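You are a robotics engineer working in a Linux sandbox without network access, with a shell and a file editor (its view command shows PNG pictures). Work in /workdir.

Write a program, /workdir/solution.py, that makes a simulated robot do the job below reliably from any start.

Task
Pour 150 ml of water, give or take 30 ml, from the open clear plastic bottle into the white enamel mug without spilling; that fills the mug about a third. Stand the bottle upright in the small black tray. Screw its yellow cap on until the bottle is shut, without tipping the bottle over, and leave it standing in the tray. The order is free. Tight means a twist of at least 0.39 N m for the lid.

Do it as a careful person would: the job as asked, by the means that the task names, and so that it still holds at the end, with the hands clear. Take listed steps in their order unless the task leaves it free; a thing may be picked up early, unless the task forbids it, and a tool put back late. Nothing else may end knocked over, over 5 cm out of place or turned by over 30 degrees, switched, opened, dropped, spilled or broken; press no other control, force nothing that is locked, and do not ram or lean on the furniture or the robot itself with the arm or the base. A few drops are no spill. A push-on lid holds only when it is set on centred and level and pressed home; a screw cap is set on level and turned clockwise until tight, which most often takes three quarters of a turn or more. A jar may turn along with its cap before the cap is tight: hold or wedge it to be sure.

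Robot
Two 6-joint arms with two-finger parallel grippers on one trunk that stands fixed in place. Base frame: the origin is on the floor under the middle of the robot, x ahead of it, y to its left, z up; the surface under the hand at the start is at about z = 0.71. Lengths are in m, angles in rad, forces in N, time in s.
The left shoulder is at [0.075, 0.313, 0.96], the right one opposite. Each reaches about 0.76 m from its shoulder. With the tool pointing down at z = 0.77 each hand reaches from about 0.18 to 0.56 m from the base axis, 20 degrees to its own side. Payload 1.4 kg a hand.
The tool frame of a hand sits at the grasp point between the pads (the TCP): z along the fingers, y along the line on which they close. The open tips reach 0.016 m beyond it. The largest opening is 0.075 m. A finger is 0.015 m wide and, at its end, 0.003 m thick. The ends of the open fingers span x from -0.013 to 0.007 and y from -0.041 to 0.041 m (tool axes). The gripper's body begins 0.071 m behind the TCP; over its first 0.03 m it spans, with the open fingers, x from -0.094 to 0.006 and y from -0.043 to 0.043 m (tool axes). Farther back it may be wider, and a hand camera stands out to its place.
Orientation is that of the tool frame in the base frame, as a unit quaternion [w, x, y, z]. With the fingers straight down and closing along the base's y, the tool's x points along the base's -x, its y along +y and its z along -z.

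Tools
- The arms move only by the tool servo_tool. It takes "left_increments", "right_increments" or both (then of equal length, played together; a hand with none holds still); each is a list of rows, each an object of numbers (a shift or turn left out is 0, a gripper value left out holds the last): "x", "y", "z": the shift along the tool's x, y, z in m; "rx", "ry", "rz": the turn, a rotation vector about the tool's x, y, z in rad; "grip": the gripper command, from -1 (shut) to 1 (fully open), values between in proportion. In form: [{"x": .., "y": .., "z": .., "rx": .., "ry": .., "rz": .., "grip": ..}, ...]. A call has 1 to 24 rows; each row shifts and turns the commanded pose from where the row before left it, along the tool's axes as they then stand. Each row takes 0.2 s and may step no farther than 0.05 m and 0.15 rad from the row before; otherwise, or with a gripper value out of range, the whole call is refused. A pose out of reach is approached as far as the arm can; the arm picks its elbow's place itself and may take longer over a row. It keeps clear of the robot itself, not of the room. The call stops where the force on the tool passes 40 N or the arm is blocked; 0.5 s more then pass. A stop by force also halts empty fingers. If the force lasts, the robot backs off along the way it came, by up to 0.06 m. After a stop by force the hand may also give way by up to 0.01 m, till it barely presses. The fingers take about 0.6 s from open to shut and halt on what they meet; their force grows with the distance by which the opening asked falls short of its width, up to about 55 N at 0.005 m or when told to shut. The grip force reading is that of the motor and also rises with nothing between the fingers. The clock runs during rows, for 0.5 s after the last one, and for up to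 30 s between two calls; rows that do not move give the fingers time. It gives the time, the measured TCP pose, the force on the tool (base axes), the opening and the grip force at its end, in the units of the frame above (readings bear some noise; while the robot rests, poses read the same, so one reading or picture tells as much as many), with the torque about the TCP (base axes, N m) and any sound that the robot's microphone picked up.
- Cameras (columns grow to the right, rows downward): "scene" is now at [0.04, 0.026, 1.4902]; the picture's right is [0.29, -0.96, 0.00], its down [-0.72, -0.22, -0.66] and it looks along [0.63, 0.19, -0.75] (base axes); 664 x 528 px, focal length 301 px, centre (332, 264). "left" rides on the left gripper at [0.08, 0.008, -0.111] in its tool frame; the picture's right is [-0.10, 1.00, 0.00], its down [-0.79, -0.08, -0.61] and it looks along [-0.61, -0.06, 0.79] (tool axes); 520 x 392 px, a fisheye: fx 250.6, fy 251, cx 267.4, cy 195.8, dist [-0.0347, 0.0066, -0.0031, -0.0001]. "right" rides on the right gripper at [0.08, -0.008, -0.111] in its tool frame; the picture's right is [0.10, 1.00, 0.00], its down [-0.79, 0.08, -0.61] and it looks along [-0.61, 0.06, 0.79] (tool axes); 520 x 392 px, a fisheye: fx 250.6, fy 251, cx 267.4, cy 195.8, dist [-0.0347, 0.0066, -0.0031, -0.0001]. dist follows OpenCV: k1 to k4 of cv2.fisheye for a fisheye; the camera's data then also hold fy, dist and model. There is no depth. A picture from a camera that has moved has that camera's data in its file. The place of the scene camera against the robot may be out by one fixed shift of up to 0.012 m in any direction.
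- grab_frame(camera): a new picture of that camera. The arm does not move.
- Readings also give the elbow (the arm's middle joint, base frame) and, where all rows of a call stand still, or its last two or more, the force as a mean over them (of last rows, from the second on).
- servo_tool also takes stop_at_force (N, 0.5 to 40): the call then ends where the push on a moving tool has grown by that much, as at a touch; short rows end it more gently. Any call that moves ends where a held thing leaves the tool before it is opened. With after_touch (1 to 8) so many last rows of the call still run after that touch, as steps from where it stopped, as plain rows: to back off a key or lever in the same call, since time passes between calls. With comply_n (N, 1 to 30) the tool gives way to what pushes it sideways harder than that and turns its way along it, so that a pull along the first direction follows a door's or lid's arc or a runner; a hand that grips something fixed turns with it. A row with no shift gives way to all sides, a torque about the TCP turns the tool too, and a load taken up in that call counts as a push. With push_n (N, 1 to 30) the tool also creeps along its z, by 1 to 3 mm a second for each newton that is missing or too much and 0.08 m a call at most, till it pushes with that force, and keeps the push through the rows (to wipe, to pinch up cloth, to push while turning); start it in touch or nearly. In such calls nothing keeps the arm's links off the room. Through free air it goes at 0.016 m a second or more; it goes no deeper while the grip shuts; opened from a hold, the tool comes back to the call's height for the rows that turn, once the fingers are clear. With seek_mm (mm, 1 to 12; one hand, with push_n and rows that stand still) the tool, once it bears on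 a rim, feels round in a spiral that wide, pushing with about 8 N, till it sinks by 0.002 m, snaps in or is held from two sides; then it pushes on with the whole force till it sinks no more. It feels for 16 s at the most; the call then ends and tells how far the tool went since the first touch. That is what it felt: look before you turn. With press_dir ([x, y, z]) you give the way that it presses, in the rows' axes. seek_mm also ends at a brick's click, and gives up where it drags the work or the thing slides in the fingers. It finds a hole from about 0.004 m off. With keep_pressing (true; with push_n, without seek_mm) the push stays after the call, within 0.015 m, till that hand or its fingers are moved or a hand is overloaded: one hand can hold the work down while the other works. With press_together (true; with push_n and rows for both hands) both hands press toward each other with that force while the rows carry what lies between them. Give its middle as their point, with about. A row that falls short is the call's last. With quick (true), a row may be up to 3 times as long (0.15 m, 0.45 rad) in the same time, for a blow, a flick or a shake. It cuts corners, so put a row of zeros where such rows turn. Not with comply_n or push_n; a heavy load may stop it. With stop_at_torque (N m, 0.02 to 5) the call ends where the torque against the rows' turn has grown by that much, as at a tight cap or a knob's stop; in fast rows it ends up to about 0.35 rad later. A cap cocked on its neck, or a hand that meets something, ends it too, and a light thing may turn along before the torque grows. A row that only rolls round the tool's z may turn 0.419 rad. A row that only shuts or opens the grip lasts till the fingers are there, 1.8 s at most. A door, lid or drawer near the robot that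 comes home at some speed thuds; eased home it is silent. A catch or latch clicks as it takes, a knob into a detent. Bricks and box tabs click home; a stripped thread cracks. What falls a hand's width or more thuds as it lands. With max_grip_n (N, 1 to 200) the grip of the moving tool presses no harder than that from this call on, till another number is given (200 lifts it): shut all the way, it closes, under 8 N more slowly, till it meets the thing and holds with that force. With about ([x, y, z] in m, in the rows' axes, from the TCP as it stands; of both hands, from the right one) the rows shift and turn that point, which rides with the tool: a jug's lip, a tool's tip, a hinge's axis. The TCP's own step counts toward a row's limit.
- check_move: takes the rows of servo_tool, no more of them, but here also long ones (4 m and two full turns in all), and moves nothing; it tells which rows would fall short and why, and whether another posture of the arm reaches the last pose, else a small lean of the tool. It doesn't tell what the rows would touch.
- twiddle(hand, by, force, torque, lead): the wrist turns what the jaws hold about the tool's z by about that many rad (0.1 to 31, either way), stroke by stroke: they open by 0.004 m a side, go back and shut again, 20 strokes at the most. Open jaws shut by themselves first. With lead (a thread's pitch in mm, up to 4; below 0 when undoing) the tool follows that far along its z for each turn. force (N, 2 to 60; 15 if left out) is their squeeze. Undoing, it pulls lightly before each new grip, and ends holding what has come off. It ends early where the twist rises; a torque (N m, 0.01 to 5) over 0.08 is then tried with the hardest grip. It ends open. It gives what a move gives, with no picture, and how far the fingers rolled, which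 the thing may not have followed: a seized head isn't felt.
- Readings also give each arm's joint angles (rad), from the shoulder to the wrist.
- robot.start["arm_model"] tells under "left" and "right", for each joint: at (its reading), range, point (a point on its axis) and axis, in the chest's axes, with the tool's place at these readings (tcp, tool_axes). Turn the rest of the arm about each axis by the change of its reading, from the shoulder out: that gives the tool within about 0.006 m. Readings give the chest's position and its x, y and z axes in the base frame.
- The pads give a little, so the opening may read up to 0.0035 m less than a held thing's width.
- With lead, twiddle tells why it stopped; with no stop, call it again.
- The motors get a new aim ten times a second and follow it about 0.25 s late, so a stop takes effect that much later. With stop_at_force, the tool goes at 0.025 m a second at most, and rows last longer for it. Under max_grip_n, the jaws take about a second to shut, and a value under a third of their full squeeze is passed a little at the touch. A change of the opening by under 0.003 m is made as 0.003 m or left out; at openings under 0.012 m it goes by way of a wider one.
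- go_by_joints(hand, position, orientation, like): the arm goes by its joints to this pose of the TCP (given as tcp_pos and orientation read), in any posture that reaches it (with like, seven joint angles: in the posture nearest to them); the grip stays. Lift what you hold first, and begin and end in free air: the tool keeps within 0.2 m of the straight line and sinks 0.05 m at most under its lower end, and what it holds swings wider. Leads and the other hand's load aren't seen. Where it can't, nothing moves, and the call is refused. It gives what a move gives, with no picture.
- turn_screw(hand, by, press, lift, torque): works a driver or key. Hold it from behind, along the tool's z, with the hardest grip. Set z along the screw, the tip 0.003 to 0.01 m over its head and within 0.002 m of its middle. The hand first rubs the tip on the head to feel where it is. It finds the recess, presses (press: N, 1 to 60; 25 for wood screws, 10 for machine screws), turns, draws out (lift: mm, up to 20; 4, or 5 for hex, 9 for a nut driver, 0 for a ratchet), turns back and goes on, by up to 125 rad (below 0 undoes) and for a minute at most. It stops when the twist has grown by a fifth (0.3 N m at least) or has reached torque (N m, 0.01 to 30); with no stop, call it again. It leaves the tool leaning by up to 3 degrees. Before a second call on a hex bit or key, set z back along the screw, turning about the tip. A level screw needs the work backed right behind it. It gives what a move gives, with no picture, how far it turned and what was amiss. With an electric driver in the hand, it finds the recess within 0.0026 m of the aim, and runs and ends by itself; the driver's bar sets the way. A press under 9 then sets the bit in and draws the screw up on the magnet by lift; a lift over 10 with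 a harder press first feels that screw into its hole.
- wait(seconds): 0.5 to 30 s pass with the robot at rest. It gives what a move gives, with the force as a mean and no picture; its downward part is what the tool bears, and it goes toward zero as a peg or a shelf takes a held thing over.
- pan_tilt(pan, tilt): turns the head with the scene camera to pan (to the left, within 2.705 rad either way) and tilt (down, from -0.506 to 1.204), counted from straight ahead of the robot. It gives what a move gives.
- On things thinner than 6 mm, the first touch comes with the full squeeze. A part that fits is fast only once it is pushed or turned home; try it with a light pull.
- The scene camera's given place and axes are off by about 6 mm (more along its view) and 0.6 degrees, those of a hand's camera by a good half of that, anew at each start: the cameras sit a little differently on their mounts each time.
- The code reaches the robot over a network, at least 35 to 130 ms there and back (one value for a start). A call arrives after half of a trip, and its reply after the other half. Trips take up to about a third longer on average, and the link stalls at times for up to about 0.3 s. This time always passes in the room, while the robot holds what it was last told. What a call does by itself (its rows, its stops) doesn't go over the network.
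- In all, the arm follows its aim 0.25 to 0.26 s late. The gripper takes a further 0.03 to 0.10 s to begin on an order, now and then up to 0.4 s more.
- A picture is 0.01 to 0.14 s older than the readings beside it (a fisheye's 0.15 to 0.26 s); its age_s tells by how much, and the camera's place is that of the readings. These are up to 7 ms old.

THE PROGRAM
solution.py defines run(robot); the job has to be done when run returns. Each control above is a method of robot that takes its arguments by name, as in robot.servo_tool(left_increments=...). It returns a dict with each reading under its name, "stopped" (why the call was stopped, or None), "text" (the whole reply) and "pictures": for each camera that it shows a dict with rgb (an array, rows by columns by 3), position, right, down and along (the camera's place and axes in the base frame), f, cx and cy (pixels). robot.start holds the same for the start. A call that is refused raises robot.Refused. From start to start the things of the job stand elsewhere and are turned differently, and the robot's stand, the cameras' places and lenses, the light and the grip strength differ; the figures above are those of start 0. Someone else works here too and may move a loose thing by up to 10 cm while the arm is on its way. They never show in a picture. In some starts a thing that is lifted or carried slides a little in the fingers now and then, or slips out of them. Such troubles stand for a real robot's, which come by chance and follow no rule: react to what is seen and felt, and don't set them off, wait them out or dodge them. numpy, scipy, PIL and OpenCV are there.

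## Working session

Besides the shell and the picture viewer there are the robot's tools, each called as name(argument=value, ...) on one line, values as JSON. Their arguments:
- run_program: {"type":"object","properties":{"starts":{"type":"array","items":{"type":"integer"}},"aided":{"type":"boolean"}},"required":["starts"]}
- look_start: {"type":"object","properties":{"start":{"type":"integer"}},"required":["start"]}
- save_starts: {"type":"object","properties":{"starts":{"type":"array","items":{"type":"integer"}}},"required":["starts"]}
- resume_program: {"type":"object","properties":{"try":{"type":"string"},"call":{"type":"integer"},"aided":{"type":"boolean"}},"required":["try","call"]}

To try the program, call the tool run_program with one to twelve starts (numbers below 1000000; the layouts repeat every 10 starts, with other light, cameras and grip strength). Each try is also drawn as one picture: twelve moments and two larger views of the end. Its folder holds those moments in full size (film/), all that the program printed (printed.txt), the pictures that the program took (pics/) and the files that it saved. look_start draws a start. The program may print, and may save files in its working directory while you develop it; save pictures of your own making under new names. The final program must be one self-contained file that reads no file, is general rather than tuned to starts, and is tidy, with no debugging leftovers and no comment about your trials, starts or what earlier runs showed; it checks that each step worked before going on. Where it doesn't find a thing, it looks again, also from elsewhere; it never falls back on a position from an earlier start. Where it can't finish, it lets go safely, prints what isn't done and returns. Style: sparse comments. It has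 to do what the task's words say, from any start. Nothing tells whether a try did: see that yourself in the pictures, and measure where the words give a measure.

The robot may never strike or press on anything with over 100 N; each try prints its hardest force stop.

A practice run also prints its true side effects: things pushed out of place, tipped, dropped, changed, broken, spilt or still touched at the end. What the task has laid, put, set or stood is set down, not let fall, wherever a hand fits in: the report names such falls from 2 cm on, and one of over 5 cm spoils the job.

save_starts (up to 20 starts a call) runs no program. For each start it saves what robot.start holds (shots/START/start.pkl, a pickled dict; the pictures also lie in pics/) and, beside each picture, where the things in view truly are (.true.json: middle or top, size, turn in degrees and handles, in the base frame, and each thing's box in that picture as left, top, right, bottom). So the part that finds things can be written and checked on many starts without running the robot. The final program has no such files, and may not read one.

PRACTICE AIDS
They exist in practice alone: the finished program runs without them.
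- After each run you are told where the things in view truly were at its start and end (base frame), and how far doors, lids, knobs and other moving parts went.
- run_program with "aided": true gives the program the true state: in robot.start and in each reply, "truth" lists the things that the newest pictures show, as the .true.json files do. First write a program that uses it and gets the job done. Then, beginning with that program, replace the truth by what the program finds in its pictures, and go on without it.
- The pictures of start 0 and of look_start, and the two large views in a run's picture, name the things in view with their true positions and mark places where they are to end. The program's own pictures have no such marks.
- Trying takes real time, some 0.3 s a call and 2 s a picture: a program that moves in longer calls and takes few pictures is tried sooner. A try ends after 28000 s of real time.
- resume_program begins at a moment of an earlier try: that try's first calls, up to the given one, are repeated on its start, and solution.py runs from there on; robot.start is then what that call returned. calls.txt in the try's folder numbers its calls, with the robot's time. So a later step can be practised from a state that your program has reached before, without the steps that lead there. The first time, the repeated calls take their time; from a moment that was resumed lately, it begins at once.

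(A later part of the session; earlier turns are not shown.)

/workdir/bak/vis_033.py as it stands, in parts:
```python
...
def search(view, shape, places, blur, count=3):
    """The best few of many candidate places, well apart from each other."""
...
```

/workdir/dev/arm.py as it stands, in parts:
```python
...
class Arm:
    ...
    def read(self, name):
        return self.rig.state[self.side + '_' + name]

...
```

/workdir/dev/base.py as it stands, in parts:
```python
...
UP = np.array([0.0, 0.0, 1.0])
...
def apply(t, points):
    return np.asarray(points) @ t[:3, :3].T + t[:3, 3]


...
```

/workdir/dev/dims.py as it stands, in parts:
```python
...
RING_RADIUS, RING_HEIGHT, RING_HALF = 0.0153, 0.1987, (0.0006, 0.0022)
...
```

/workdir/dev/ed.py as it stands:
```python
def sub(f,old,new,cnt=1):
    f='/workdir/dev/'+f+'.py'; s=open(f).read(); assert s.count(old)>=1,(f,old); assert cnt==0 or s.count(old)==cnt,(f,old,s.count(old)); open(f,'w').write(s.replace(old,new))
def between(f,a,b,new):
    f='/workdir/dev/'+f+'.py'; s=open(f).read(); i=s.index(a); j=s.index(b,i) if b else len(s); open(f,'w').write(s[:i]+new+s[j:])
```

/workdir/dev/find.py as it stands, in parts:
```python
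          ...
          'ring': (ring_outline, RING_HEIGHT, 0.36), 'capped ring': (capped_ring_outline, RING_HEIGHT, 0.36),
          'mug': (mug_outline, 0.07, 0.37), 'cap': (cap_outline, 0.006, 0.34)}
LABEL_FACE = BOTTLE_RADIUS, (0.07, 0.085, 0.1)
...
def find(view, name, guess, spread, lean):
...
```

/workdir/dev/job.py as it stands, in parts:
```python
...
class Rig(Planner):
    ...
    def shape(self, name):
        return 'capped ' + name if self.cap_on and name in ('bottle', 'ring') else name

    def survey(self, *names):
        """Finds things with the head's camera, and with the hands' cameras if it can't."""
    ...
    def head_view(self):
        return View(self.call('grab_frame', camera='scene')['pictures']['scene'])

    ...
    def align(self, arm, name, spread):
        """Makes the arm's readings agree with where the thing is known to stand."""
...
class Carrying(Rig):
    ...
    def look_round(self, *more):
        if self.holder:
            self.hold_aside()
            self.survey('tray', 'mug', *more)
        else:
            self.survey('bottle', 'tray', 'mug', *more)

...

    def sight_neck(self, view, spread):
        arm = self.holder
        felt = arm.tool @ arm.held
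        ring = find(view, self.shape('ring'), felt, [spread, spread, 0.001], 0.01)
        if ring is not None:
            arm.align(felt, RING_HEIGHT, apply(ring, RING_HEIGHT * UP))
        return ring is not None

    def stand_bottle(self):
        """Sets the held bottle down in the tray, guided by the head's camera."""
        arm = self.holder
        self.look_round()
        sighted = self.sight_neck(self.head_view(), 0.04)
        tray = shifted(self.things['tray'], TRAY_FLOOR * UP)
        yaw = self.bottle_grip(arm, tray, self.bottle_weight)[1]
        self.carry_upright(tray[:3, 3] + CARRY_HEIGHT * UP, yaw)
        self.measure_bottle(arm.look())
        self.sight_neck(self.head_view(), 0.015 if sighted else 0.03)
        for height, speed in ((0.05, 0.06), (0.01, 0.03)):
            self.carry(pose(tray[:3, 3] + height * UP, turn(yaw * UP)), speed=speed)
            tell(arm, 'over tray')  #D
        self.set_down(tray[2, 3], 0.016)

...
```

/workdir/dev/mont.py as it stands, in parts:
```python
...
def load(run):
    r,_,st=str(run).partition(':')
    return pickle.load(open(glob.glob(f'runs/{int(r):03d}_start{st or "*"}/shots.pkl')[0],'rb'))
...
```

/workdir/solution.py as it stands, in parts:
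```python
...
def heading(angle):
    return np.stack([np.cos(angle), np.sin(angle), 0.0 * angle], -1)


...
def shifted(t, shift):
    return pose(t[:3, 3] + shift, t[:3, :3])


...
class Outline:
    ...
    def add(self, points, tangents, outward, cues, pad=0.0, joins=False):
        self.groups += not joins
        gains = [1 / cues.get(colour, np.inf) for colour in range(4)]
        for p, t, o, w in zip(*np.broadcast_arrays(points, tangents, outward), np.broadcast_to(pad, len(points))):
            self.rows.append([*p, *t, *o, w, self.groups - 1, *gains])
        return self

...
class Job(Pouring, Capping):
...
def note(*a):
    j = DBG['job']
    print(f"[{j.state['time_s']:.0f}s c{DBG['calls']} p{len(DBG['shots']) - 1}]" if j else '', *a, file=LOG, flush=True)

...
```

View /workdir/dev/m0.png

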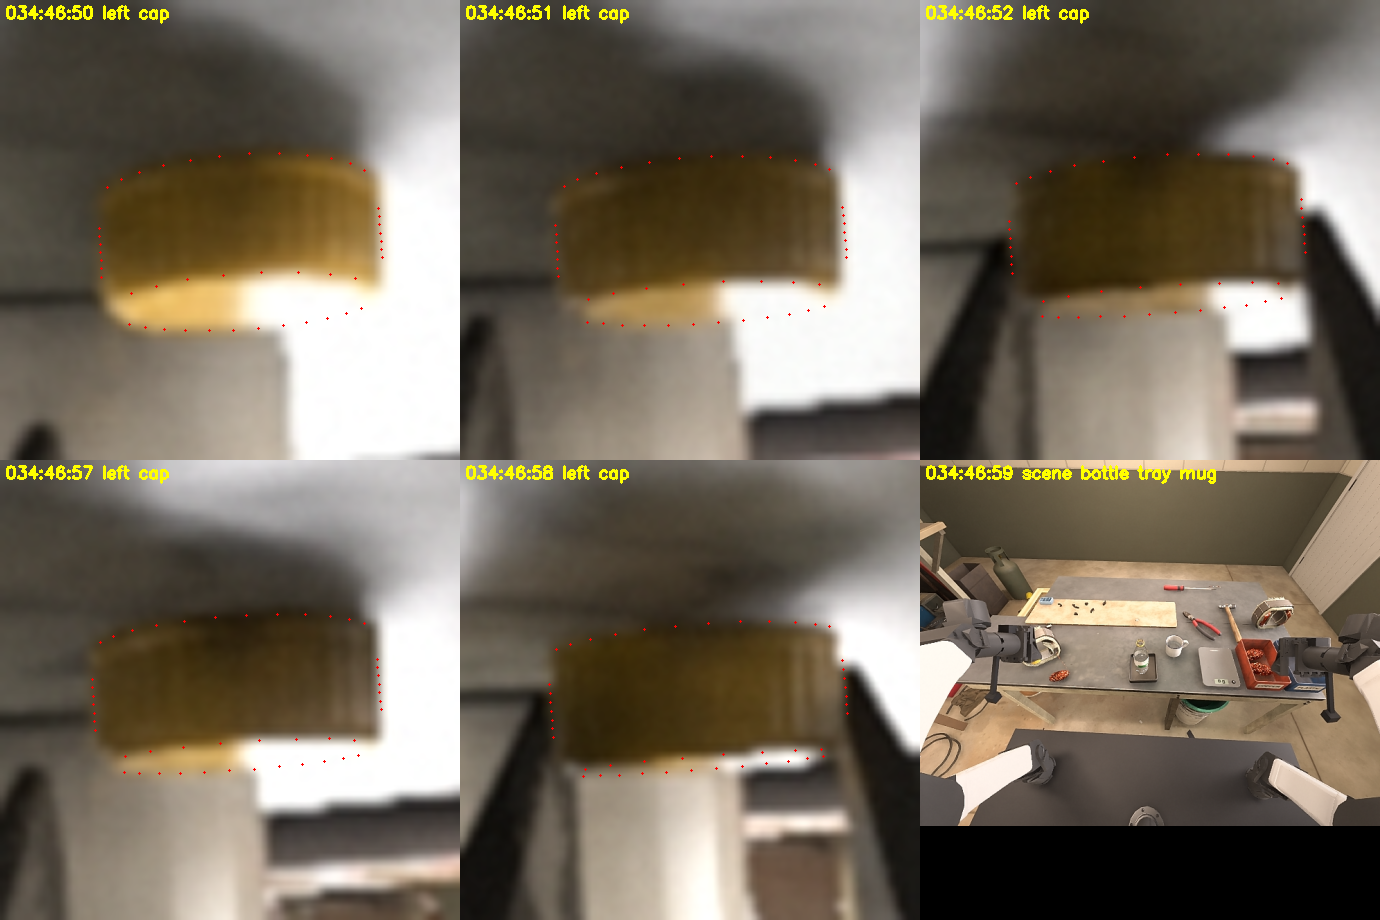

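```bash
cd /workdir; python3 - <<'EOF'
exec(open('/workdir/dev/ed.py').read())
sub('find',"(cap_outline, 0.006, 0.34)","(cap_outline, 0.006, 0.2)")
sub('job',"""            self.survey('tray', 'mug', *more)
""","""            self.survey('tray', 'mug', *more)
            self.sight_neck(0.04)
""")
sub('job',"""    def sight_neck(self, view, spread):
        arm = self.holder
        felt = arm.tool @ arm.held
        ring = find(view, self.shape('ring'), felt, [spread, spread, 0.001], 0.01)
        if ring is not None:
            arm.align(felt, RING_HEIGHT, apply(ring, RING_HEIGHT * UP))
        return ring is not None
""","""    def sight_neck(self, spread):
        \"\"\"Makes the holding arm's readings agree with the head's camera.\"\"\"
        arm = self.holder
        felt = arm.tool @ arm.held
        ring = find(self.head_view(), self.shape('ring'), felt, [spread, spread, 0.001], 0.01)
        if ring is not None:
            arm.align(felt, RING_HEIGHT, apply(ring, RING_HEIGHT * UP))
""")
sub('job',"""        sighted = self.sight_neck(self.head_view(), 0.04)
""","")
sub('job',"self.sight_neck(self.head_view(), 0.015 if sighted else 0.03)","self.sight_neck(0.02)")
EOF
python3 - <<'EOF'
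import re,glob,numpy as np
np.set_printoptions(precision=1,suppress=True,linewidth=200)
for d in sorted(glob.glob('/workdir/runs/028*')+glob.glob('/workdir/runs/03[24]*')):
    R=np.array([[float(x) for x in re.findall(r'-?\d+\.?\d*',l.split('True')[1])] for l in open(d+'/log.txt') if 'cap in hand True' in l])
    ring=[(np.mean([float(x) for x in m[2].split()]),np.hypot(*[float(x) for x in m[1].split()][:2])) for m,n in zip((re.search(r'\]   ring .*moved \[(.*)\] sup \[(.*)\]',l) for l in open(d+'/log.txt')),list(open(d+'/log.txt'))) if m][:4]
    if len(R): print(d[-11:],R[0,[0,2,4]],np.ptp(R,axis=0)[[0,2,4]],' '.join(f'{a:.2f}/{b:.0f}' for a,b in ring))
EOF
```

```text
028_start20 [-1.7 -0.7 -0.9] [0.3 0.  1.5] 0.75/4 0.73/1 1.00/6 0.97/1
028_start23 [-1.2 -0.7 -1.1] [0.4 0.1 1.4] 0.80/6 0.22/4 0.97/8 0.92/2
028_start24 [-1.3 -1.   0.7] [1.2 0.3 1.5] 0.88/6 0.71/2 0.94/4 0.97/1
028_start27 [-2.3 -0.2  0.3] [1.4 0.1 1.5] 0.72/7 0.32/1 0.66/9 0.27/3
028_start29 [ 0.6  0.3 -0.6] [0.8 0.1 1.3] 0.80/5 0.52/4 0.65/9 0.61/1
028_start31 [-1.2 -0.8  0.3] [3.6 1.  1.7] 0.68/5 0.55/2 0.57/8 0.50/3
032_start30 [-1.6 -0.2 -0.3] [0.6 4.4 2. ] 0.75/3 0.66/5 0.97/6 0.99/1
032_start32 [-1.6  0.6  0.4] [1.4 0.8 1.6] 0.67/4 0.68/3 1.00/8 0.95/2
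032_start33 [-0.3 -1.  -1.6] [1.4 0.4 1.1] 0.73/3 0.28/6 0.97/7 0.96/1
032_start34 [ 0.  -0.2  1.1] [1.3 0.5 1.5] 0.42/3 0.20/5 0.94/8 1.00/1
032_start35 [-1.9 -1.6  1. ] [1.  0.2 1.3] 0.76/3 0.25/6 0.72/5 0.34/1
032_start37 [ 3.2 -0.3 -0.7] [1.5 0.2 1.8] 0.88/4 0.35/6 0.69/9 0.45/7
032_start38 [-2.9  0.2  1.2] [1.8 0.9 0.5] 0.69/13 0.72/6 0.95/2 0.62/6
032_start39 [ 0.3 -2.4  0.2] [0.6 0.2 0.8] 0.71/8 0.59/10 0.57/8 0.68/8
032_start41 [-3.1  0.2  1. ] [2.1 0.8 2.2] 0.62/6 0.52/4 0.78/6 0.39/3
034_start36 [-2.5  0.6  0.2] [1.4 0.3 0.5] 0.74/2 0.63/4 0.82/5 0.94/3
034_start38 [-4.5  0.8  0.6] [2.  0.3 0.4] 0.64/13 0.64/7 0.48/3 0.57/4
034_start41 [-3.3 -0.5  1.3] [1.6 0.5 0.6] 0.61/5 0.41/6 0.69/8 0.38/2
034_start46 [-4.8  0.7  0. ] [2.2 0.5 2.3] 0.25/9 0.19/14 0.77/5 0.81/1
034_start54 [0.7 0.3 0.4] [0.7 0.4 3.1] 0.90/8 0.67/4 0.67/5 0.42/4
034_start56 [-1.   0.5 -0.2] [2.2 1.2 3.4] 0.62/4 0.54/4 0.82/5 0.92/3
```

```bash
cd /workdir; cat > dev/e13.py <<'EOF'

# belief injection: as if things had been moved just after they were seen
_survey = Job.survey
INJ = dict(done=set(), rnd=None)
def survey(self, *names):
    _survey(self, *names)
    if INJ['rnd'] is None:
        INJ['rnd'] = np.random.default_rng(int(self.robot.start['pictures']['scene']['rgb'].sum()) % 1000)
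        INJ['size'] = INJ['rnd'].choice([0.032, 0.05, 0.09])
    caller = [f.name for f in traceback.extract_stack()]
    todo = None
    if 'bottle' in names and 'bottle' not in INJ['done']: todo = 'bottle'
    elif 'fill_mug' in caller and 'stand_bottle' not in caller and 'mug' not in INJ['done']: todo = 'mug'
    elif 'stand_bottle' in caller and 'tray' not in INJ['done']: todo = 'tray'
    elif 'cap' in names and not self.holder and 'cap' not in INJ['done']: todo = 'cap'
    for name in [todo] * bool(todo) + ['mug'] * int(todo == 'bottle' and INJ['size'] < 0.04):
        INJ['done'].add(name)
        R = dict(bottle=0.04, mug=0.06, tray=0.1, cap=0.03)
        for _ in range(200):
            d = INJ['size'] * heading(INJ['rnd'].uniform(0, 6.3)); p = self.things[name][:3, 3] + d
            if 0.44 < p[0] < 0.73 and p[1] > -0.16 and all(np.hypot(*(p - t[:3, 3])[:2]) > R[name] + R[n] - 0.015 for n, t in self.things.items() if n != name and t[2, 3] < 0.75):
                self.things[name] = shifted(self.things[name], d); note('INJECT', name, d * 1000); print('inject', name, (d * 1000).round()); break
Job.survey = survey
EOF
sh dev/mk.sh dev/e13.py; cat dev/mk.sh; tail -5 solution.py
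```

```text
cd /workdir; cat dev/base.py dev/dims.py dev/cam.py dev/vis.py dev/find.py dev/arm.py dev/room.py dev/job.py dev/dbg.py $1 > solution.py; python3 -c "import ast;ast.parse(open('solution.py').read())"
        for _ in range(200):
            d = INJ['size'] * heading(INJ['rnd'].uniform(0, 6.3)); p = self.things[name][:3, 3] + d
            if 0.44 < p[0] < 0.73 and p[1] > -0.16 and all(np.hypot(*(p - t[:3, 3])[:2]) > R[name] + R[n] - 0.015 for n, t in self.things.items() if n != name and t[2, 3] < 0.75):
                self.things[name] = shifted(self.things[name], d); note('INJECT', name, d * 1000); print('inject', name, (d * 1000).round()); break
Job.survey = survey
```

run_program(starts=[60,61,62,65,67,69], aided=true)

```text
start 60: the program ran to its end; ended at 343 s after 299 calls; force stops 0; side effects: none; picture: runs/035_start60/film.png
truly, at the start (base frame, m): water bottle middle [0.539, 0.193, 0.816], turned -158.0 degrees; enamel mug middle [0.624, -0.088, 0.75], turned -89.0 degrees; small tray middle [0.489, -0.07, 0.725], turned 99.0 degrees; scrap scale tare button middle [0.429, -0.32, 0.729], slid to -0.0 (shut 0.0, open 0.002); scrap scale middle [0.515, -0.265, 0.719], turned -90.0 degrees; finished copper bundle middle [0.5, -0.46, 0.737], turned -105.0 degrees; copper bin middle [0.52, -0.455, 0.752], turned -90.0 degrees; finished copper bundle middle [0.585, -0.45, 0.737], turned -80.0 degrees; copper wire ball middle [0.421, 0.487, 0.728], turned -62.0 degrees; plain winding frame middle [0.5, 0.581, 0.791], turned -53.0 degrees; plastic bin middle [0.52, -0.625, 0.752], turned -90.0 degrees; nearly stripped stator middle [0.533, 0.606, 0.791], turned -53.0 degrees; pliers handle middle [0.769, -0.212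, 0.721], turned to 0.0 degrees (shut 0.0, open 32.0); copper wire middle [0.557, 0.544, 0.771]; terminal winding frame middle [0.566, 0.631, 0.792], turned -53.0 degrees; lid middle [0.62, 0.03, 0.716], turned -90.0 degrees
truly, at the end (base frame, m): water bottle middle [0.461, -0.066, 0.82], turned 127.0 degrees; enamel mug middle [0.624, -0.088, 0.75], turned -89.0 degrees; small tray middle [0.489, -0.07, 0.725], turned 99.0 degrees; scrap scale tare button middle [0.429, -0.32, 0.729], slid to -0.0 (shut 0.0, open 0.002); copper wire ball middle [0.421, 0.487, 0.728], turned -62.0 degrees; finished copper bundle middle [0.5, -0.46, 0.737], turned -105.0 degrees; copper bin middle [0.52, -0.455, 0.752], turned -90.0 degrees; plain winding frame middle [0.5, 0.581, 0.791], turned -53.0 degrees; copper wire middle [0.557, 0.544, 0.771]; nearly stripped stator middle [0.533, 0.606, 0.791], turned -53.0 degrees; lid middle [0.461, -0.066, 0.924], turned 1.0 degrees; scrap scale middle [0.515, -0.265, 0.719], turned -90.0 degrees; finished copper bundle middle [0.585, -0.45, 0.737], turned -80.0 degrees; terminal winding frame middle [0.566, 0.631, 0.792], turned -53.0 degrees; plastic bin middle [0.52, -0.625, 0.752], turned -90.0 degrees
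truly, parts that move: scrap scale tare button slides from 0 (shut) to 2 (open) mm: -0 at the start, -0 to -0 on the way, -0 at the end; pliers handle turns from 0 (shut) to 32 (open) degrees: 0 at the start, 0 to 0 on the way, 0 at the end
inject bottle [-30.  12.   0.]
inject mug [ 7. 31.  0.]
inject tray [-31.   6.   0.]
inject cap [23. 23.  0.]
Done: about 153 ml are in the mug and the shut bottle stands in the tray.

start 61: the program ran to its end; ended at 398 s after 322 calls; force stops 0; side effects: none; picture: runs/035_start61/film.png
truly, at the start (base frame, m): water bottle middle [0.521, 0.209, 0.816], turned -91.0 degrees; enamel mug middle [0.72, -0.045, 0.75], turned -90.0 degrees; small tray middle [0.523, 0.005, 0.725], turned 9.0 degrees; scrap scale tare button middle [0.479, -0.27, 0.729], slid to -0.0 (shut 0.0, open 0.002); finished copper bundle middle [0.55, -0.41, 0.737], turned -105.0 degrees; scrap scale middle [0.565, -0.215, 0.719], turned -90.0 degrees; copper bin middle [0.57, -0.405, 0.752], turned -90.0 degrees; finished copper bundle middle [0.635, -0.4, 0.737], turned -80.0 degrees; plastic bin middle [0.57, -0.575, 0.752], turned -90.0 degrees; copper wire ball middle [0.471, 0.537, 0.728], turned -62.0 degrees; plain winding frame middle [0.55, 0.631, 0.791], turned -53.0 degrees
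truly, at the end (base frame, m): water bottle middle [0.532, 0.02, 0.82], turned -139.0 degrees; enamel mug middle [0.72, -0.045, 0.75], turned -90.0 degrees; small tray middle [0.527, 0.009, 0.725], turned 9.0 degrees; scrap scale tare button middle [0.479, -0.27, 0.729], slid to -0.0 (shut 0.0, open 0.002); copper wire ball middle [0.471, 0.537, 0.728], turned -62.0 degrees; finished copper bundle middle [0.55, -0.41, 0.737], turned -105.0 degrees; copper bin middle [0.57, -0.405, 0.752], turned -90.0 degrees; plain winding frame middle [0.55, 0.631, 0.791], turned -53.0 degrees; plastic bin middle [0.57, -0.575, 0.752], turned -90.0 degrees; finished copper bundle middle [0.635, -0.4, 0.737], turned -80.0 degrees; scrap scale middle [0.565, -0.215, 0.719], turned -90.0 degrees; copper wire middle [0.607, 0.594, 0.771]; nearly stripped stator middle [0.583, 0.656, 0.791], turned -53.0 degrees; lid middle [0.532, 0.02, 0.924], turned 27.0 degrees
truly, parts that move: scrap scale tare button slides from 0 (shut) to 2 (open) mm: -0 at the start, -0 to -0 on the way, -0 at the end; pliers handle turns from 0 (shut) to 32 (open) degrees: 0 at the start, 0 to 0 on the way, 0 at the end
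inject bottle [-30. -11.   0.]
inject mug [-14. -29.   0.]
inject tray [-22.  23.   0.]
Trouble: the right arm stopped: stopped in row 3 (right hand): the held thing left the tool; the commanded pose is now the measured one.
inject cap [-31.  -6.   0.]
Done: about 158 ml are in the mug and the shut bottle stands in the tray.

start 62: the program ran to its end; ended at 358 s after 289 calls; force stops 0; side effects: none; picture: runs/035_start62/film.png
truly, at the start (base frame, m): water bottle middle [0.524, 0.126, 0.816], turned 86.0 degrees; enamel mug middle [0.618, -0.137, 0.75], turned 88.0 degrees; small tray middle [0.473, -0.071, 0.725], turned -105.0 degrees; copper wire ball middle [0.421, 0.437, 0.728], turned -62.0 degrees; plain winding frame middle [0.5, 0.531, 0.791], turned -53.0 degrees; copper wire middle [0.557, 0.493, 0.771]; nearly stripped stator middle [0.533, 0.556, 0.791], turned -53.0 degrees; scrap scale tare button middle [0.429, -0.37, 0.729], slid to -0.0 (shut 0.0, open 0.002); terminal winding frame middle [0.566, 0.581, 0.792], turned -53.0 degrees
truly, at the end (base frame, m): water bottle middle [0.488, -0.045, 0.82], turned 132.0 degrees; enamel mug middle [0.618, -0.137, 0.75], turned 88.0 degrees; small tray middle [0.47, -0.073, 0.725], turned -104.0 degrees; scrap scale tare button middle [0.429, -0.37, 0.729], slid to -0.0 (shut 0.0, open 0.002); copper wire ball middle [0.421, 0.437, 0.728], turned -62.0 degrees; plain winding frame middle [0.5, 0.531, 0.791], turned -53.0 degrees; nearly stripped stator middle [0.533, 0.556, 0.791], turned -53.0 degrees; finished copper bundle middle [0.5, -0.51, 0.737], turned -105.0 degrees; copper wire middle [0.557, 0.493, 0.771]; copper bin middle [0.52, -0.505, 0.752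], turned -90.0 degrees; scrap scale middle [0.515, -0.315, 0.719], turned -90.0 degrees; terminal winding frame middle [0.566, 0.581, 0.792], turned -53.0 degrees; finished copper bundle middle [0.585, -0.5, 0.737], turned -80.0 degrees; lid middle [0.488, -0.045, 0.924], turned 22.0 degrees; plastic bin middle [0.52, -0.675, 0.752], turned -90.0 degrees
truly, parts that move: scrap scale tare button slides from 0 (shut) to 2 (open) mm: -0 at the start, -0 to -0 on the way, -0 at the end; pliers handle turns from 0 (shut) to 32 (open) degrees: 0 at the start, 0 to 0 on the way, 0 at the end
inject bottle [-32.  -0.   0.]
inject mug [31.  6.  0.]
Trouble: cannot see the mug beside the bottle.
inject tray [19. 26.  0.]
inject cap [ 29. -13.   0.]
Trouble: the cap seems to have been moved.
Done: about 158 ml are in the mug and the shut bottle stands in the tray.

start 65: the program ran to its end; ended at 468 s after 369 calls; force stops 0; side effects: none; picture: runs/035_start65/film.png
truly, at the start (base frame, m): water bottle middle [0.547, 0.179, 0.816], turned -58.0 degrees; enamel mug middle [0.72, -0.145, 0.75], turned -90.0 degrees; small tray middle [0.527, 0.026, 0.725], turned -75.0 degrees; scrap scale tare button middle [0.479, -0.37, 0.729], slid to -0.0 (shut 0.0, open 0.002); scrap scale middle [0.565, -0.315, 0.719], turned -90.0 degrees; finished copper bundle middle [0.55, -0.51, 0.737], turned -105.0 degrees; copper bin middle [0.57, -0.505, 0.752], turned -90.0 degrees; finished copper bundle middle [0.635, -0.5, 0.737], turned -80.0 degrees; copper wire ball middle [0.471, 0.437, 0.728], turned -62.0 degrees; plain winding frame middle [0.55, 0.531, 0.791], turned -53.0 degrees; lid middle [0.67, -0.02, 0.716], turned -90.0 degrees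; nearly stripped stator middle [0.583, 0.556, 0.791], turned -53.0 degrees; plastic bin middle [0.57, -0.675, 0.752], turned -90.0 degrees; copper wire middle [0.607, 0.494, 0.771]; terminal winding frame middle [0.616, 0.581, 0.792], turned -53.0 degrees
truly, at the end (base frame, m): water bottle middle [0.534, 0.031, 0.82], turned -45.0 degrees; enamel mug middle [0.72, -0.145, 0.75], turned -90.0 degrees; small tray middle [0.53, 0.025, 0.725], turned -75.0 degrees; copper wire ball middle [0.471, 0.437, 0.728], turned -62.0 degrees; scrap scale tare button middle [0.479, -0.37, 0.729], slid to -0.0 (shut 0.0, open 0.002); plain winding frame middle [0.55, 0.531, 0.791], turned -53.0 degrees; finished copper bundle middle [0.55, -0.51, 0.737], turned -105.0 degrees; nearly stripped stator middle [0.583, 0.556, 0.791], turned -53.0 degrees; copper bin middle [0.57, -0.505, 0.752], turned -90.0 degrees; copper wire middle [0.607, 0.494, 0.771]; scrap scale middle [0.565, -0.315, 0.719], turned -90.0 degrees; terminal winding frame middle [0.616, 0.581, 0.792], turned -53.0 degrees; lid middle [0.534, 0.031, 0.924], turned 57.0 degrees; finished copper bundle middle [0.635, -0.5, 0.737], turned -80.0 degrees
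truly, parts that move: scrap scale tare button slides from 0 (shut) to 2 (open) mm: -0 at the start, -0 to -0 on the way, -0 at the end; pliers handle turns from 0 (shut) to 32 (open) degrees: 0 at the start, 0 to 0 on the way, 0 at the end
inject bottle [-58.  69.   0.]
Trouble: the left camera does not see the bottle where it should be.
inject mug [-89.  15.   0.]
inject tray [-89.  11.   0.]
Trouble: the bottle meets something above the floor of the tray.
inject cap [-75. -49.   0.]
Trouble: the right camera does not see the cap where it should be.
Trouble: the bottle seems to have been moved.
Done: about 150 ml are in the mug and the shut bottle stands in the tray.

start 67: the program ran to its end; ended at 446 s after 376 calls; force stops 0; side effects: none; picture: runs/035_start67/film.png
truly, at the start (base frame, m): water bottle middle [0.533, 0.28, 0.816], turned 174.0 degrees; enamel mug middle [0.72, -0.045, 0.75], turned -90.0 degrees; small tray middle [0.525, 0.017, 0.725], turned 59.0 degrees; scrap scale tare button middle [0.479, -0.27, 0.729], slid to -0.0 (shut 0.0, open 0.002); finished copper bundle middle [0.55, -0.41, 0.737], turned -105.0 degrees; scrap scale middle [0.565, -0.215, 0.719], turned -90.0 degrees; copper bin middle [0.57, -0.405, 0.752], turned -90.0 degrees; finished copper bundle middle [0.635, -0.4, 0.737], turned -80.0 degrees; plastic bin middle [0.57, -0.575, 0.752], turned -90.0 degrees; copper wire ball middle [0.471, 0.537, 0.728], turned -62.0 degrees; plain winding frame middle [0.55, 0.631, 0.791], turned -53.0 degrees
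truly, at the end (base frame, m): water bottle middle [0.505, 0.035, 0.82], turned 87.0 degrees; enamel mug middle [0.72, -0.045, 0.75], turned -90.0 degrees; small tray middle [0.524, 0.016, 0.725], turned 59.0 degrees; scrap scale tare button middle [0.479, -0.27, 0.729], slid to -0.0 (shut 0.0, open 0.002); copper wire ball middle [0.471, 0.537, 0.728], turned -62.0 degrees; finished copper bundle middle [0.55, -0.41, 0.737], turned -105.0 degrees; copper bin middle [0.57, -0.405, 0.752], turned -90.0 degrees; plain winding frame middle [0.55, 0.631, 0.791], turned -53.0 degrees; lid middle [0.505, 0.035, 0.924], turned 5.0 degrees; plastic bin middle [0.57, -0.575, 0.752], turned -90.0 degrees; finished copper bundle middle [0.635, -0.4, 0.737], turned -80.0 degrees; scrap scale middle [0.565, -0.215, 0.719], turned -90.0 degrees; copper wire middle [0.607, 0.594, 0.771]; nearly stripped stator middle [0.583, 0.656, 0.791], turned -53.0 degrees
truly, parts that move: scrap scale tare button slides from 0 (shut) to 2 (open) mm: -0 at the start, -0 to -0 on the way, -0 at the end; pliers handle turns from 0 (shut) to 32 (open) degrees: 0 at the start, 0 to 0 on the way, 0 at the end
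inject bottle [-28.  15.   0.]
inject mug [-19.  25.   0.]
inject tray [-23.  22.   0.]
inject cap [-13.  29.   0.]
Done: about 153 ml are in the mug and the shut bottle stands in the tray.

start 69: the program ran to its end; ended at 495 s after 376 calls; force stops 1, the hardest at 40 N; side effects: none; picture: runs/035_start69/film.png
truly, at the start (base frame, m): water bottle middle [0.555, 0.235, 0.816], turned 69.0 degrees; enamel mug middle [0.72, -0.045, 0.75], turned -90.0 degrees; small tray middle [0.495, -0.004, 0.725], turned 94.0 degrees; scrap scale tare button middle [0.479, -0.27, 0.729], slid to -0.0 (shut 0.0, open 0.002); finished copper bundle middle [0.55, -0.41, 0.737], turned -105.0 degrees; scrap scale middle [0.565, -0.215, 0.719], turned -90.0 degrees; copper bin middle [0.57, -0.405, 0.752], turned -90.0 degrees; finished copper bundle middle [0.635, -0.4, 0.737], turned -80.0 degrees; plastic bin middle [0.57, -0.575, 0.752], turned -90.0 degrees; copper wire ball middle [0.471, 0.537, 0.728], turned -62.0 degrees; plain winding frame middle [0.55, 0.631, 0.791], turned -53.0 degrees
truly, at the end (base frame, m): water bottle middle [0.492, -0.009, 0.82], turned -34.0 degrees; enamel mug middle [0.722, -0.046, 0.75], turned -89.0 degrees; small tray middle [0.497, -0.014, 0.725], turned 94.0 degrees; copper wire ball middle [0.471, 0.537, 0.728], turned -62.0 degrees; scrap scale tare button middle [0.479, -0.27, 0.729], slid to -0.0 (shut 0.0, open 0.002); finished copper bundle middle [0.55, -0.41, 0.737], turned -105.0 degrees; copper bin middle [0.57, -0.405, 0.752], turned -90.0 degrees; plain winding frame middle [0.55, 0.631, 0.791], turned -53.0 degrees; copper wire middle [0.607, 0.594, 0.771]; plastic bin middle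 [0.57, -0.575, 0.752], turned -90.0 degrees; nearly stripped stator middle [0.583, 0.656, 0.791], turned -53.0 degrees; finished copper bundle middle [0.635, -0.4, 0.737], turned -80.0 degrees; scrap scale middle [0.565, -0.215, 0.719], turned -90.0 degrees; lid middle [0.492, -0.009, 0.924], turned -11.0 degrees; terminal winding frame middle [0.616, 0.681, 0.792], turned -53.0 degrees
truly, parts that move: scrap scale tare button slides from 0 (shut) to 2 (open) mm: -0 at the start, -0 to -0 on the way, -0 at the end; pliers handle turns from 0 (shut) to 32 (open) degrees: 0 at the start, 0 to 0 on the way, 0 at the end
inject bottle [-32.  -5.   0.]
inject mug [-32.  -4.   0.]
Trouble: the left arm stopped: stopped in row 4 (left hand): the force on the tool passed its limit at 40 N (the readings are from after the stop); the commanded pose is now the measured one.
inject tray [31.  8.  0.]
inject cap [21. 24.  0.]
Trouble: the cap seems to have been moved.
Trouble: the left arm stopped: out of reach.
Done: about 158 ml are in the mug and the shut bottle stands in the tray.
```

```bash
cd /workdir; grep -v "level\|mount\|scan\|settle\|volume" runs/035_start69/log.txt | grep -B16 -A6 "!! servo" | cut -c1-210 | head -40; echo; grep -v "level\|mount\|scan\|settle\|volume" runs/035_start69/log.txt | grep -B9 -A3 "!! short" | cut -c1-260; echo; grep -v "level\|mount\|scan\|settle\|volume" runs/035_start62/log.txt | grep -B8  "cannot see" | cut -c1-210
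```

```text
[77s c70 p25]   mug [719.38 -26.94 786.78] moved [-0.1  -0.22  0.39] sup [0.76 0.69 0.82] stray 0.0
[77s c70 p25] tilt 79.5 read 79.2 true 79 lip [ -3.55  12.1  159.33] true [-12.01  15.67 160.05] W 3.31 lead 31
[79s c72 p26]   mug [719.6  -26.95 786.55] moved [ 0.13 -0.22  0.16] sup [0.78 0.7  0.8 ] stray 0.0
[79s c72 p26] tilt 80.2 read 80.6 true 80 lip [ -3.74  12.33 155.54] true [-11.59  17.   157.18] W 3.75 lead 29
[80s c74 p27]   mug [719.31 -27.01 786.76] moved [-0.17 -0.28  0.37] sup [0.77 0.71 0.84] stray 0.0
[80s c74 p27] tilt 80.8 read 80.5 true 80 lip [ -3.19  10.03 157.15] true [-12.68  16.64 159.18] W 3.07 lead 28
[81s c76 p28]   mug [719.33 -26.96 786.68] moved [-0.15 -0.23  0.29] sup [0.72 0.68 0.64] stray 0.0
[81s c76 p28] tilt 81.4 read 83.5 true 84 lip [ -6.03  14.42 129.37] true [-14.03  18.67 128.7 ] W 4.46 lead 41
[82s c78 p29]   held bottle [20.81 -0.16  0.53] moved [3.6  0.32 0.29] sup [0.87 1.   0.67] stray 0.3
[82s c78 p29]     in hand [  4.22   0.05 110.38] [ 0.07 -1.15 -0.3 ]
[82s c79 p30]   mug [719.47 -27.12 786.86] moved [-0.01 -0.4   0.47] sup [0.83 0.85 0.83] stray 0.1
[82s c79 p30] tilt 82.0 read 80.5 true 81 lip [ -5.83  12.17 167.48] true [-14.2   18.08 165.31] W 3.29 lead 42
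[84s c81 p31]   mug [719.13 -27.1  787.  ] moved [-0.35 -0.37  0.61] sup [0.72 0.72 0.42] stray 0.1
[84s c81 p31] tilt 82.5 read 84.1 true 89 lip [ -5.62  13.58 135.8 ] true [-26.82  30.29  95.36] W 4.07 lead 41
[85s c83 p32]   mug [717.07 -28.15 789.1 ] moved [-2.41 -1.42  2.71] sup [0.82 0.79 0.83] stray 0.3
[85s c83 p32] tilt 83.1 read 87.2 true 87 lip [-11.68  15.96 102.74] true [-24.52  25.43 104.09] W 7.25 lead 94
[87s c84 p32] !! servo_tool stopped in row 4 (left hand): the force on the tool passed its limit at 40 N (the readings are from after the stop); the commanded pose is now the measured one None
[92s c85 p32] TROUBLE the left arm stopped: stopped in row 4 (left hand): the force on the tool passed its limit at 40 N (the readings are from after the stop); the commanded pose is now the measured one
[101s c89 p33]   held bottle [20.91 -0.43  0.42] moved [ 0.11 -0.27 -0.11] sup [0.81 1.   0.69] stray 0.1
[101s c89 p33]     in hand [  4.38   0.36 110.46] [ 0.05 -1.26 -0.2 ]
[102s c92 p35]   ring [ 475.45  237.3  1027.74] moved [31.04  1.42  0.06] sup [0.8] stray 0.8
[102s c92 p35] align left [23.9  6.1 -3.4] [ 4.39 -2.19  0.12]
[102s c92 p35] plans [('left', 0.03, np.float64(-0.007)), ('right', np.float64(0.003), np.float64(0.004))]

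[342s c254 p81]   ring [501.87  -1.36 911.08] moved [ 3.31 -2.73 -0.49] sup [0.98] stray 0.4
[342s c254 p81] seat [-3.5   0.89] h 211.9 z 941.5 ('true', array([-1.98, -0.25]), 212, 2, 0)
[345s c257 p82]   cap [ 3.46 -0.39 11.99] moved [ 0.16  0.05 -0.19] sup [1.   0.94 0.6 ] stray 0.1
[345s c257 p82]     cap in hand True [ 0.11 -0.4   1.85] [-0.08 -0.63 -0.  ]
[345s c257 p82]   ring [500.16   1.64 910.92] moved [ 1.61  0.28 -0.65] sup [0.93] stray 0.2
[345s c257 p82] seat [-0.65  0.8 ] h 206.5 z 936.1 ('true', array([-0.87, -1.12]), 206, 1, 1)
[345s c257 p82] screw 37 T 0.1 ex -0.10 hold 0.01 w 0.0304 z 936.1
[346s c258 p82] screw 47 T 0.1 ex -0.10 hold 0.06 w 0.0304 z 934.9
[347s c259 p82] screw 57 T 0.17 ex -0.03 hold -0.02 w 0.0304 z 934.8
[350s c261 p82] !! short ["left hand out of reach, approached as far as the arm can: row 1 (row 1: the arm can't take that pose from this posture; short by 0.0 m and 0.052 rad)"]
[369s c272 p82] TROUBLE the left arm stopped: out of reach
[370s c274 p83] screwing 0.044518439848348614 68.50916877839342 -6.177222374008822 59.99999999999999
[380s c277 p84]   capped bottle [494.56  -1.94 843.81] moved [-3.05 -0.96  0.31] sup [0.96 1.   0.69 0.9  0.81 0.89] stray 0.1

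[43s c26 p5]     in hand [  7.29   0.31 112.03] [-0.09  1.19  0.45]
[52s c30 p6]   mug [ 613.4  -153.54  783.26] moved [-48.42  -3.25   3.26] sup [0.95 0.97 0.84] stray 1.2
[57s c33 p7]   held bottle [22.6  -0.11 -2.9 ] moved [-0.41  0.03  0.13] sup [0.95 1.   0.98] stray 0.0
[57s c33 p7]     in hand [  7.33   0.19 111.57] [-0.04  0.56  0.2 ]
[57s c33 p7]   mug [ 676.12 -166.01  824.7 ] moved [ 14.3  -15.72  44.7 ] sup [0.36 0.25 0.19] stray 1.1
[60s c36 p8]   held bottle [22.61 -0.13 -2.89] moved [ 0.01 -0.02  0.01] sup [0.93 1.   0.85] stray 0.0
[60s c36 p8]     in hand [  7.3    0.21 111.59] [-0.04  0.6   0.21]
[60s c36 p8]   mug [ 658.12 -173.55  827.62] moved [ -3.7  -23.25  47.62] sup [0.32 0.24 0.16] stray 1.2
[64s c37 p8] TROUBLE cannot see the mug beside the bottle
```

```bash
cd /workdir; python3 - <<'EOF'
import pickle,numpy as np
np.set_printoptions(precision=3,suppress=True,linewidth=200)
S=pickle.load(open('runs/035_start69/shots.pkl','rb'))
for i in list(range(5,11))+list(range(22,33)):
    s=S[i]['state']; print(i,round(s['time_s'],1),np.array(s['left_joint angles']),s['left_tcp_pos'],s['left_ft_force'])
EOF
grep "plans\|align\|INJECT" runs/035_start69/log.txt | head -8 | cut -c1-200; grep " mug \[" runs/035_start69/log.txt | head -6 | cut -c1-150
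```

```text
5 39.2 [ 0.347  0.613  0.     2.283 -1.112  2.295  0.171] [0.5463, 0.2351, 0.8678] [3.0, -0.8, -6.7]
6 46.0 [ 0.553  0.965  0.     1.166 -0.347  2.454  0.237] [0.6777, 0.0614, 0.9493] [-7.4, 4.7, -3.0]
7 54.0 [ 0.555  0.967  0.     1.164 -0.347  2.456  0.237] [0.6778, 0.061, 0.9494] [-6.6, 4.4, -4.0]
8 58.8 [ 0.62   1.3    0.     0.677 -0.176  2.677 -0.548] [0.6726, 0.0585, 0.9227] [-12.5, 10.5, -3.6]
9 61.9 [ 0.614  1.347  0.     0.665 -0.251  2.697 -0.761] [0.6729, 0.0678, 0.9146] [1.0, -0.5, -2.7]
10 63.6 [ 0.614  1.347  0.     0.665 -0.251  2.697 -0.761] [0.6729, 0.0679, 0.9143] [0.9, -0.3, -2.4]
22 75.3 [ 0.606  1.522  0.     0.607 -0.538  2.721 -1.281] [0.6712, 0.0827, 0.8792] [9.5, -6.8, -7.9]
23 76.3 [ 0.607  1.522  0.     0.613 -0.546  2.738 -1.3  ] [0.6681, 0.0835, 0.8794] [-0.9, 2.2, -3.0]
24 77.4 [ 0.606  1.536  0.     0.6   -0.564  2.733 -1.323] [0.6694, 0.0847, 0.8779] [5.9, -3.8, -4.7]
25 77.4 [ 0.606  1.536  0.     0.6   -0.564  2.733 -1.323] [0.6694, 0.0847, 0.8779] [5.9, -3.8, -4.7]
26 78.7 [ 0.607  1.543  0.     0.586 -0.543  2.745 -1.333] [0.6679, 0.0846, 0.8765] [-5.2, 3.9, -2.4]
27 79.7 [ 0.609  1.566  0.     0.552 -0.565  2.74  -1.361] [0.6691, 0.0828, 0.8779] [-13.0, 9.7, 1.8]
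28 80.8 [ 0.606  1.585  0.     0.581 -0.553  2.738 -1.367] [0.6664, 0.087, 0.8559] [-6.1, 3.4, -2.2]
29 82.0 [ 0.609  1.545  0.     0.562 -0.576  2.74  -1.375] [0.6694, 0.0823, 0.8885] [9.5, -6.4, -8.8]
30 82.0 [ 0.609  1.545  0.     0.562 -0.576  2.74  -1.375] [0.6694, 0.0823, 0.8885] [9.5, -6.4, -8.8]
31 83.6 [ 0.611  1.66   0.     0.405 -0.471  2.761 -1.386] [0.6679, 0.0829, 0.8632] [-26.9, 18.6, 3.0]
32 85.3 [ 0.609  1.648  0.     0.51  -0.485  2.737 -1.381] [0.6649, 0.0854, 0.8361] [-21.1, 14.6, 0.7]
[8s c4 p0] INJECT bottle [-31.55  -5.33   0.  ]
[8s c4 p0] INJECT mug [-31.71  -4.29   0.  ]
[8s c4 p0] plans [('left', np.float64(0.028), np.float64(0.008)), ('right', np.float64(-0.011), np.float64(0.019))]
[20s c8 p1] align left [-7.81  7.56 -7.73] [ 2.5  -1.07  1.23]
[23s c11 p2] align left [-7.14  4.68 -3.46] [ 4.39 -2.19  0.12]
[102s c92 p35] align left [23.9  6.1 -3.4] [ 4.39 -2.19  0.12]
[102s c92 p35] plans [('left', 0.03, np.float64(-0.007)), ('right', np.float64(0.003), np.float64(0.004))]
[108s c96 p37] INJECT tray [30.98  8.01  0.  ]
[8s c4 p0]   scan mug [724.83 -32.87] score 0.48 sup 0.77 err [ 4.83 12.13]
[8s c4 p0] INJECT mug [-31.71  -4.29   0.  ]
[54s c35 p7]   mug [719.48 -26.73 786.39] moved [26.36 10.43  6.39] sup [0.79 0.89 0.88] stray 0.7
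[59s c38 p8]   mug [695.99 -35.14 784.61] moved [2.87 2.01 4.61] sup [0.91 0.98 0.55] stray 0.1
[62s c41 p9]   mug [698.29 -31.26 784.41] moved [2.63 1.05 0.13] sup [0.87 0.96 0.73] stray 0.2
[64s c43 p10]   mug [719.32 -26.72 786.59] moved [-0.15  0.01  0.2 ] sup [0.81 0.91 0.9 ] stray 0.0
```

```bash
cd /workdir; cat > dev/pours.py <<'EOF'
import re,sys,pickle,numpy as np
np.set_printoptions(precision=1,suppress=True,linewidth=200)
for d in sys.argv[1:]:
    L=open(d+'/log.txt').read().split('\n'); S=pickle.load(open(d+'/shots.pkl','rb'))
    R=[];Q=[]; plan=''
    for l in L:
        if '] plans' in l: last=re.sub(r"np.float64|[()',\[\]]",'',l.split('plans')[1])
        m=re.match(r'\[\d+s c\d+ p(\d+)\] tilt (.*)',l)
        if m and 'true [' in l:
            plan=plan or last
            n=[float(x) for x in re.findall(r'-?\d+\.?\d*',m[2])]; s=S[int(m[1])]; side='left' if s['camera']=='right' else 'right'
            R.append(n); Q.append(s['state'][side+'_joint angles'])
    if not R: continue
    R=np.array(R);Q=np.array(Q); k=R[:,0]>76; z=R[k,5]-(150+np.maximum(0,100+213*np.cos(np.radians(R[k,0]))+20*np.sin(np.radians(R[k,0]))-150))
    print(d.split('/')[-1].replace('_start',':').ljust(7),side.ljust(5),f'elbow {Q[:,3].min():.2f} z sd {z.std():.1f} max {np.abs(z).max():.0f} tilt sd {(R[k,1]-R[k,0]).std():.2f} lip true',R[k,6:8].mean(0),f'zmin {R[k,8].min():.0f} n {len(R)}',plan)
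EOF
python3 dev/pours.py $(ls -d runs/028* runs/03[245]* | grep -v 032_start36) | cut -c1-170
```

```text
028:20  left  elbow 1.12 z sd 1.3 max 2 tilt sd 0.27 lip true [-6.7 14.6] zmin 148 n 29  left 0.028 0.019 right -0.008 0.02
028:23  left  elbow 0.88 z sd 3.2 max 8 tilt sd 0.39 lip true [-8.9 13.8] zmin 145 n 31  left 0.028 0.017 right -0.007 0.019
028:24  right elbow 1.31 z sd 1.6 max 3 tilt sd 0.19 lip true [ -8.1 -11.4] zmin 147 n 32  left 0.0 -0.069 right 0.001 0.019
028:27  right elbow 0.61 z sd 5.6 max 11 tilt sd 0.49 lip true [ -8.5 -11.1] zmin 137 n 32  left 0.028 -0.019 right -0.03 0.009
028:29  right elbow 0.88 z sd 2.6 max 7 tilt sd 0.40 lip true [ -5.7 -12.5] zmin 145 n 30  left 0.028 -0.022 right -0.031 -0.001
028:31  right elbow 0.92 z sd 2.4 max 6 tilt sd 0.42 lip true [ -6.5 -11.3] zmin 143 n 31  left 0.028 -0.018 right -0.005 0.008
032:30  left  elbow 1.24 z sd 1.4 max 3 tilt sd 0.26 lip true [-1.7 17.2] zmin 147 n 30  left 0.028 0.019 right -0.008 0.02
032:32  right elbow 1.88 z sd 1.5 max 4 tilt sd 0.25 lip true [ -4.2 -15. ] zmin 148 n 30  left 0.028 0.009 right 0.013 0.02
032:33  left  elbow 0.72 z sd 3.9 max 9 tilt sd 0.39 lip true [-8.7 14.5] zmin 142 n 31  left 0.028 0.011 right -0.014 0.014
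032:34  right elbow 1.17 z sd 2.6 max 8 tilt sd 0.29 lip true [-11.1  -9.3] zmin 141 n 51  left 0.002 -0.091 right 0.007 0.02
032:35  right elbow 1.18 z sd 2.5 max 5 tilt sd 0.41 lip true [ -8.4 -13. ] zmin 145 n 34  left 0.028 -0.031 right -0.004 0.019
032:37  right elbow 0.83 z sd 2.7 max 6 tilt sd 0.31 lip true [ -7.1 -12.7] zmin 144 n 34  left 0.028 -0.018 right -0.038 0.01
032:38  right elbow 1.06 z sd 2.5 max 5 tilt sd 0.52 lip true [ -6.6 -12.8] zmin 145 n 27  left 0.026 -0.021 right 0.028 0.02
032:39  right elbow 0.87 z sd 3.2 max 6 tilt sd 0.36 lip true [ -4.8 -13.1] zmin 143 n 33  left 0.027 -0.022 right -0.037 -0.006
032:41  right elbow 0.89 z sd 3.7 max 8 tilt sd 0.38 lip true [ -7.7 -13.3] zmin 143 n 30  left 0.028 -0.012 right 0.028 0.019
034:36  left  elbow 1.25 z sd 2.2 max 5 tilt sd 0.32 lip true [-0.  17.3] zmin 146 n 23  left 0.027 0.019 right 0.007 0.02
034:38  right elbow 1.10 z sd 2.4 max 6 tilt sd 0.32 lip true [ -3.5 -15.2] zmin 151 n 25  left 0.028 -0.022 right 0.004 0.009
034:41  right elbow 1.04 z sd 2.6 max 6 tilt sd 0.26 lip true [ -3.2 -13.5] zmin 144 n 33  left 0.028 -0.008 right -0.004 0.01
034:46  left  elbow 1.18 z sd 1.7 max 4 tilt sd 0.22 lip true [ 0.9 18.3] zmin 147 n 25  left 0.027 0.02 right 0.005 0.02
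034:54  right elbow 1.23 z sd 2.4 max 5 tilt sd 0.29 lip true [ -8.2 -11.7] zmin 147 n 28  left -0.001 -0.075 right -0.001 0.019
034:56  left  elbow 1.29 z sd 2.5 max 5 tilt sd 0.39 lip true [-0.2 17. ] zmin 145 n 22  left 0.027 0.019 right 0.004 0.02
035:60  left  elbow 1.21 z sd 1.8 max 5 tilt sd 0.28 lip true [-2.6 17. ] zmin 145 n 28  left 0.028 0.02 right -0.004 0.02
035:61  right elbow 0.69 z sd 4.5 max 9 tilt sd 0.34 lip true [ -5.8 -13.1] zmin 143 n 32  left 0.028 -0.01 right 0.026 0.02
035:62  right elbow 1.74 z sd 2.6 max 6 tilt sd 0.33 lip true [ -7.1 -13.7] zmin 145 n 30  left 0.016 -0.002 right 0.03 0.02
035:65  right elbow 1.16 z sd 3.8 max 8 tilt sd 0.48 lip true [-12.8  -9.1] zmin 140 n 30  left 0.03 -0.029 right 0.014 0.018
035:67  left  elbow 0.57 z sd 6.2 max 13 tilt sd 0.45 lip true [-5.8 15.2] zmin 137 n 27  left 0.027 0.009 right -0.038 0.011
035:69  right elbow 0.41 z sd 15.8 max 47 tilt sd 1.42 lip true [-13.1  15.6] zmin 95 n 21  left 0.028 0.008 right -0.011 0.019
```

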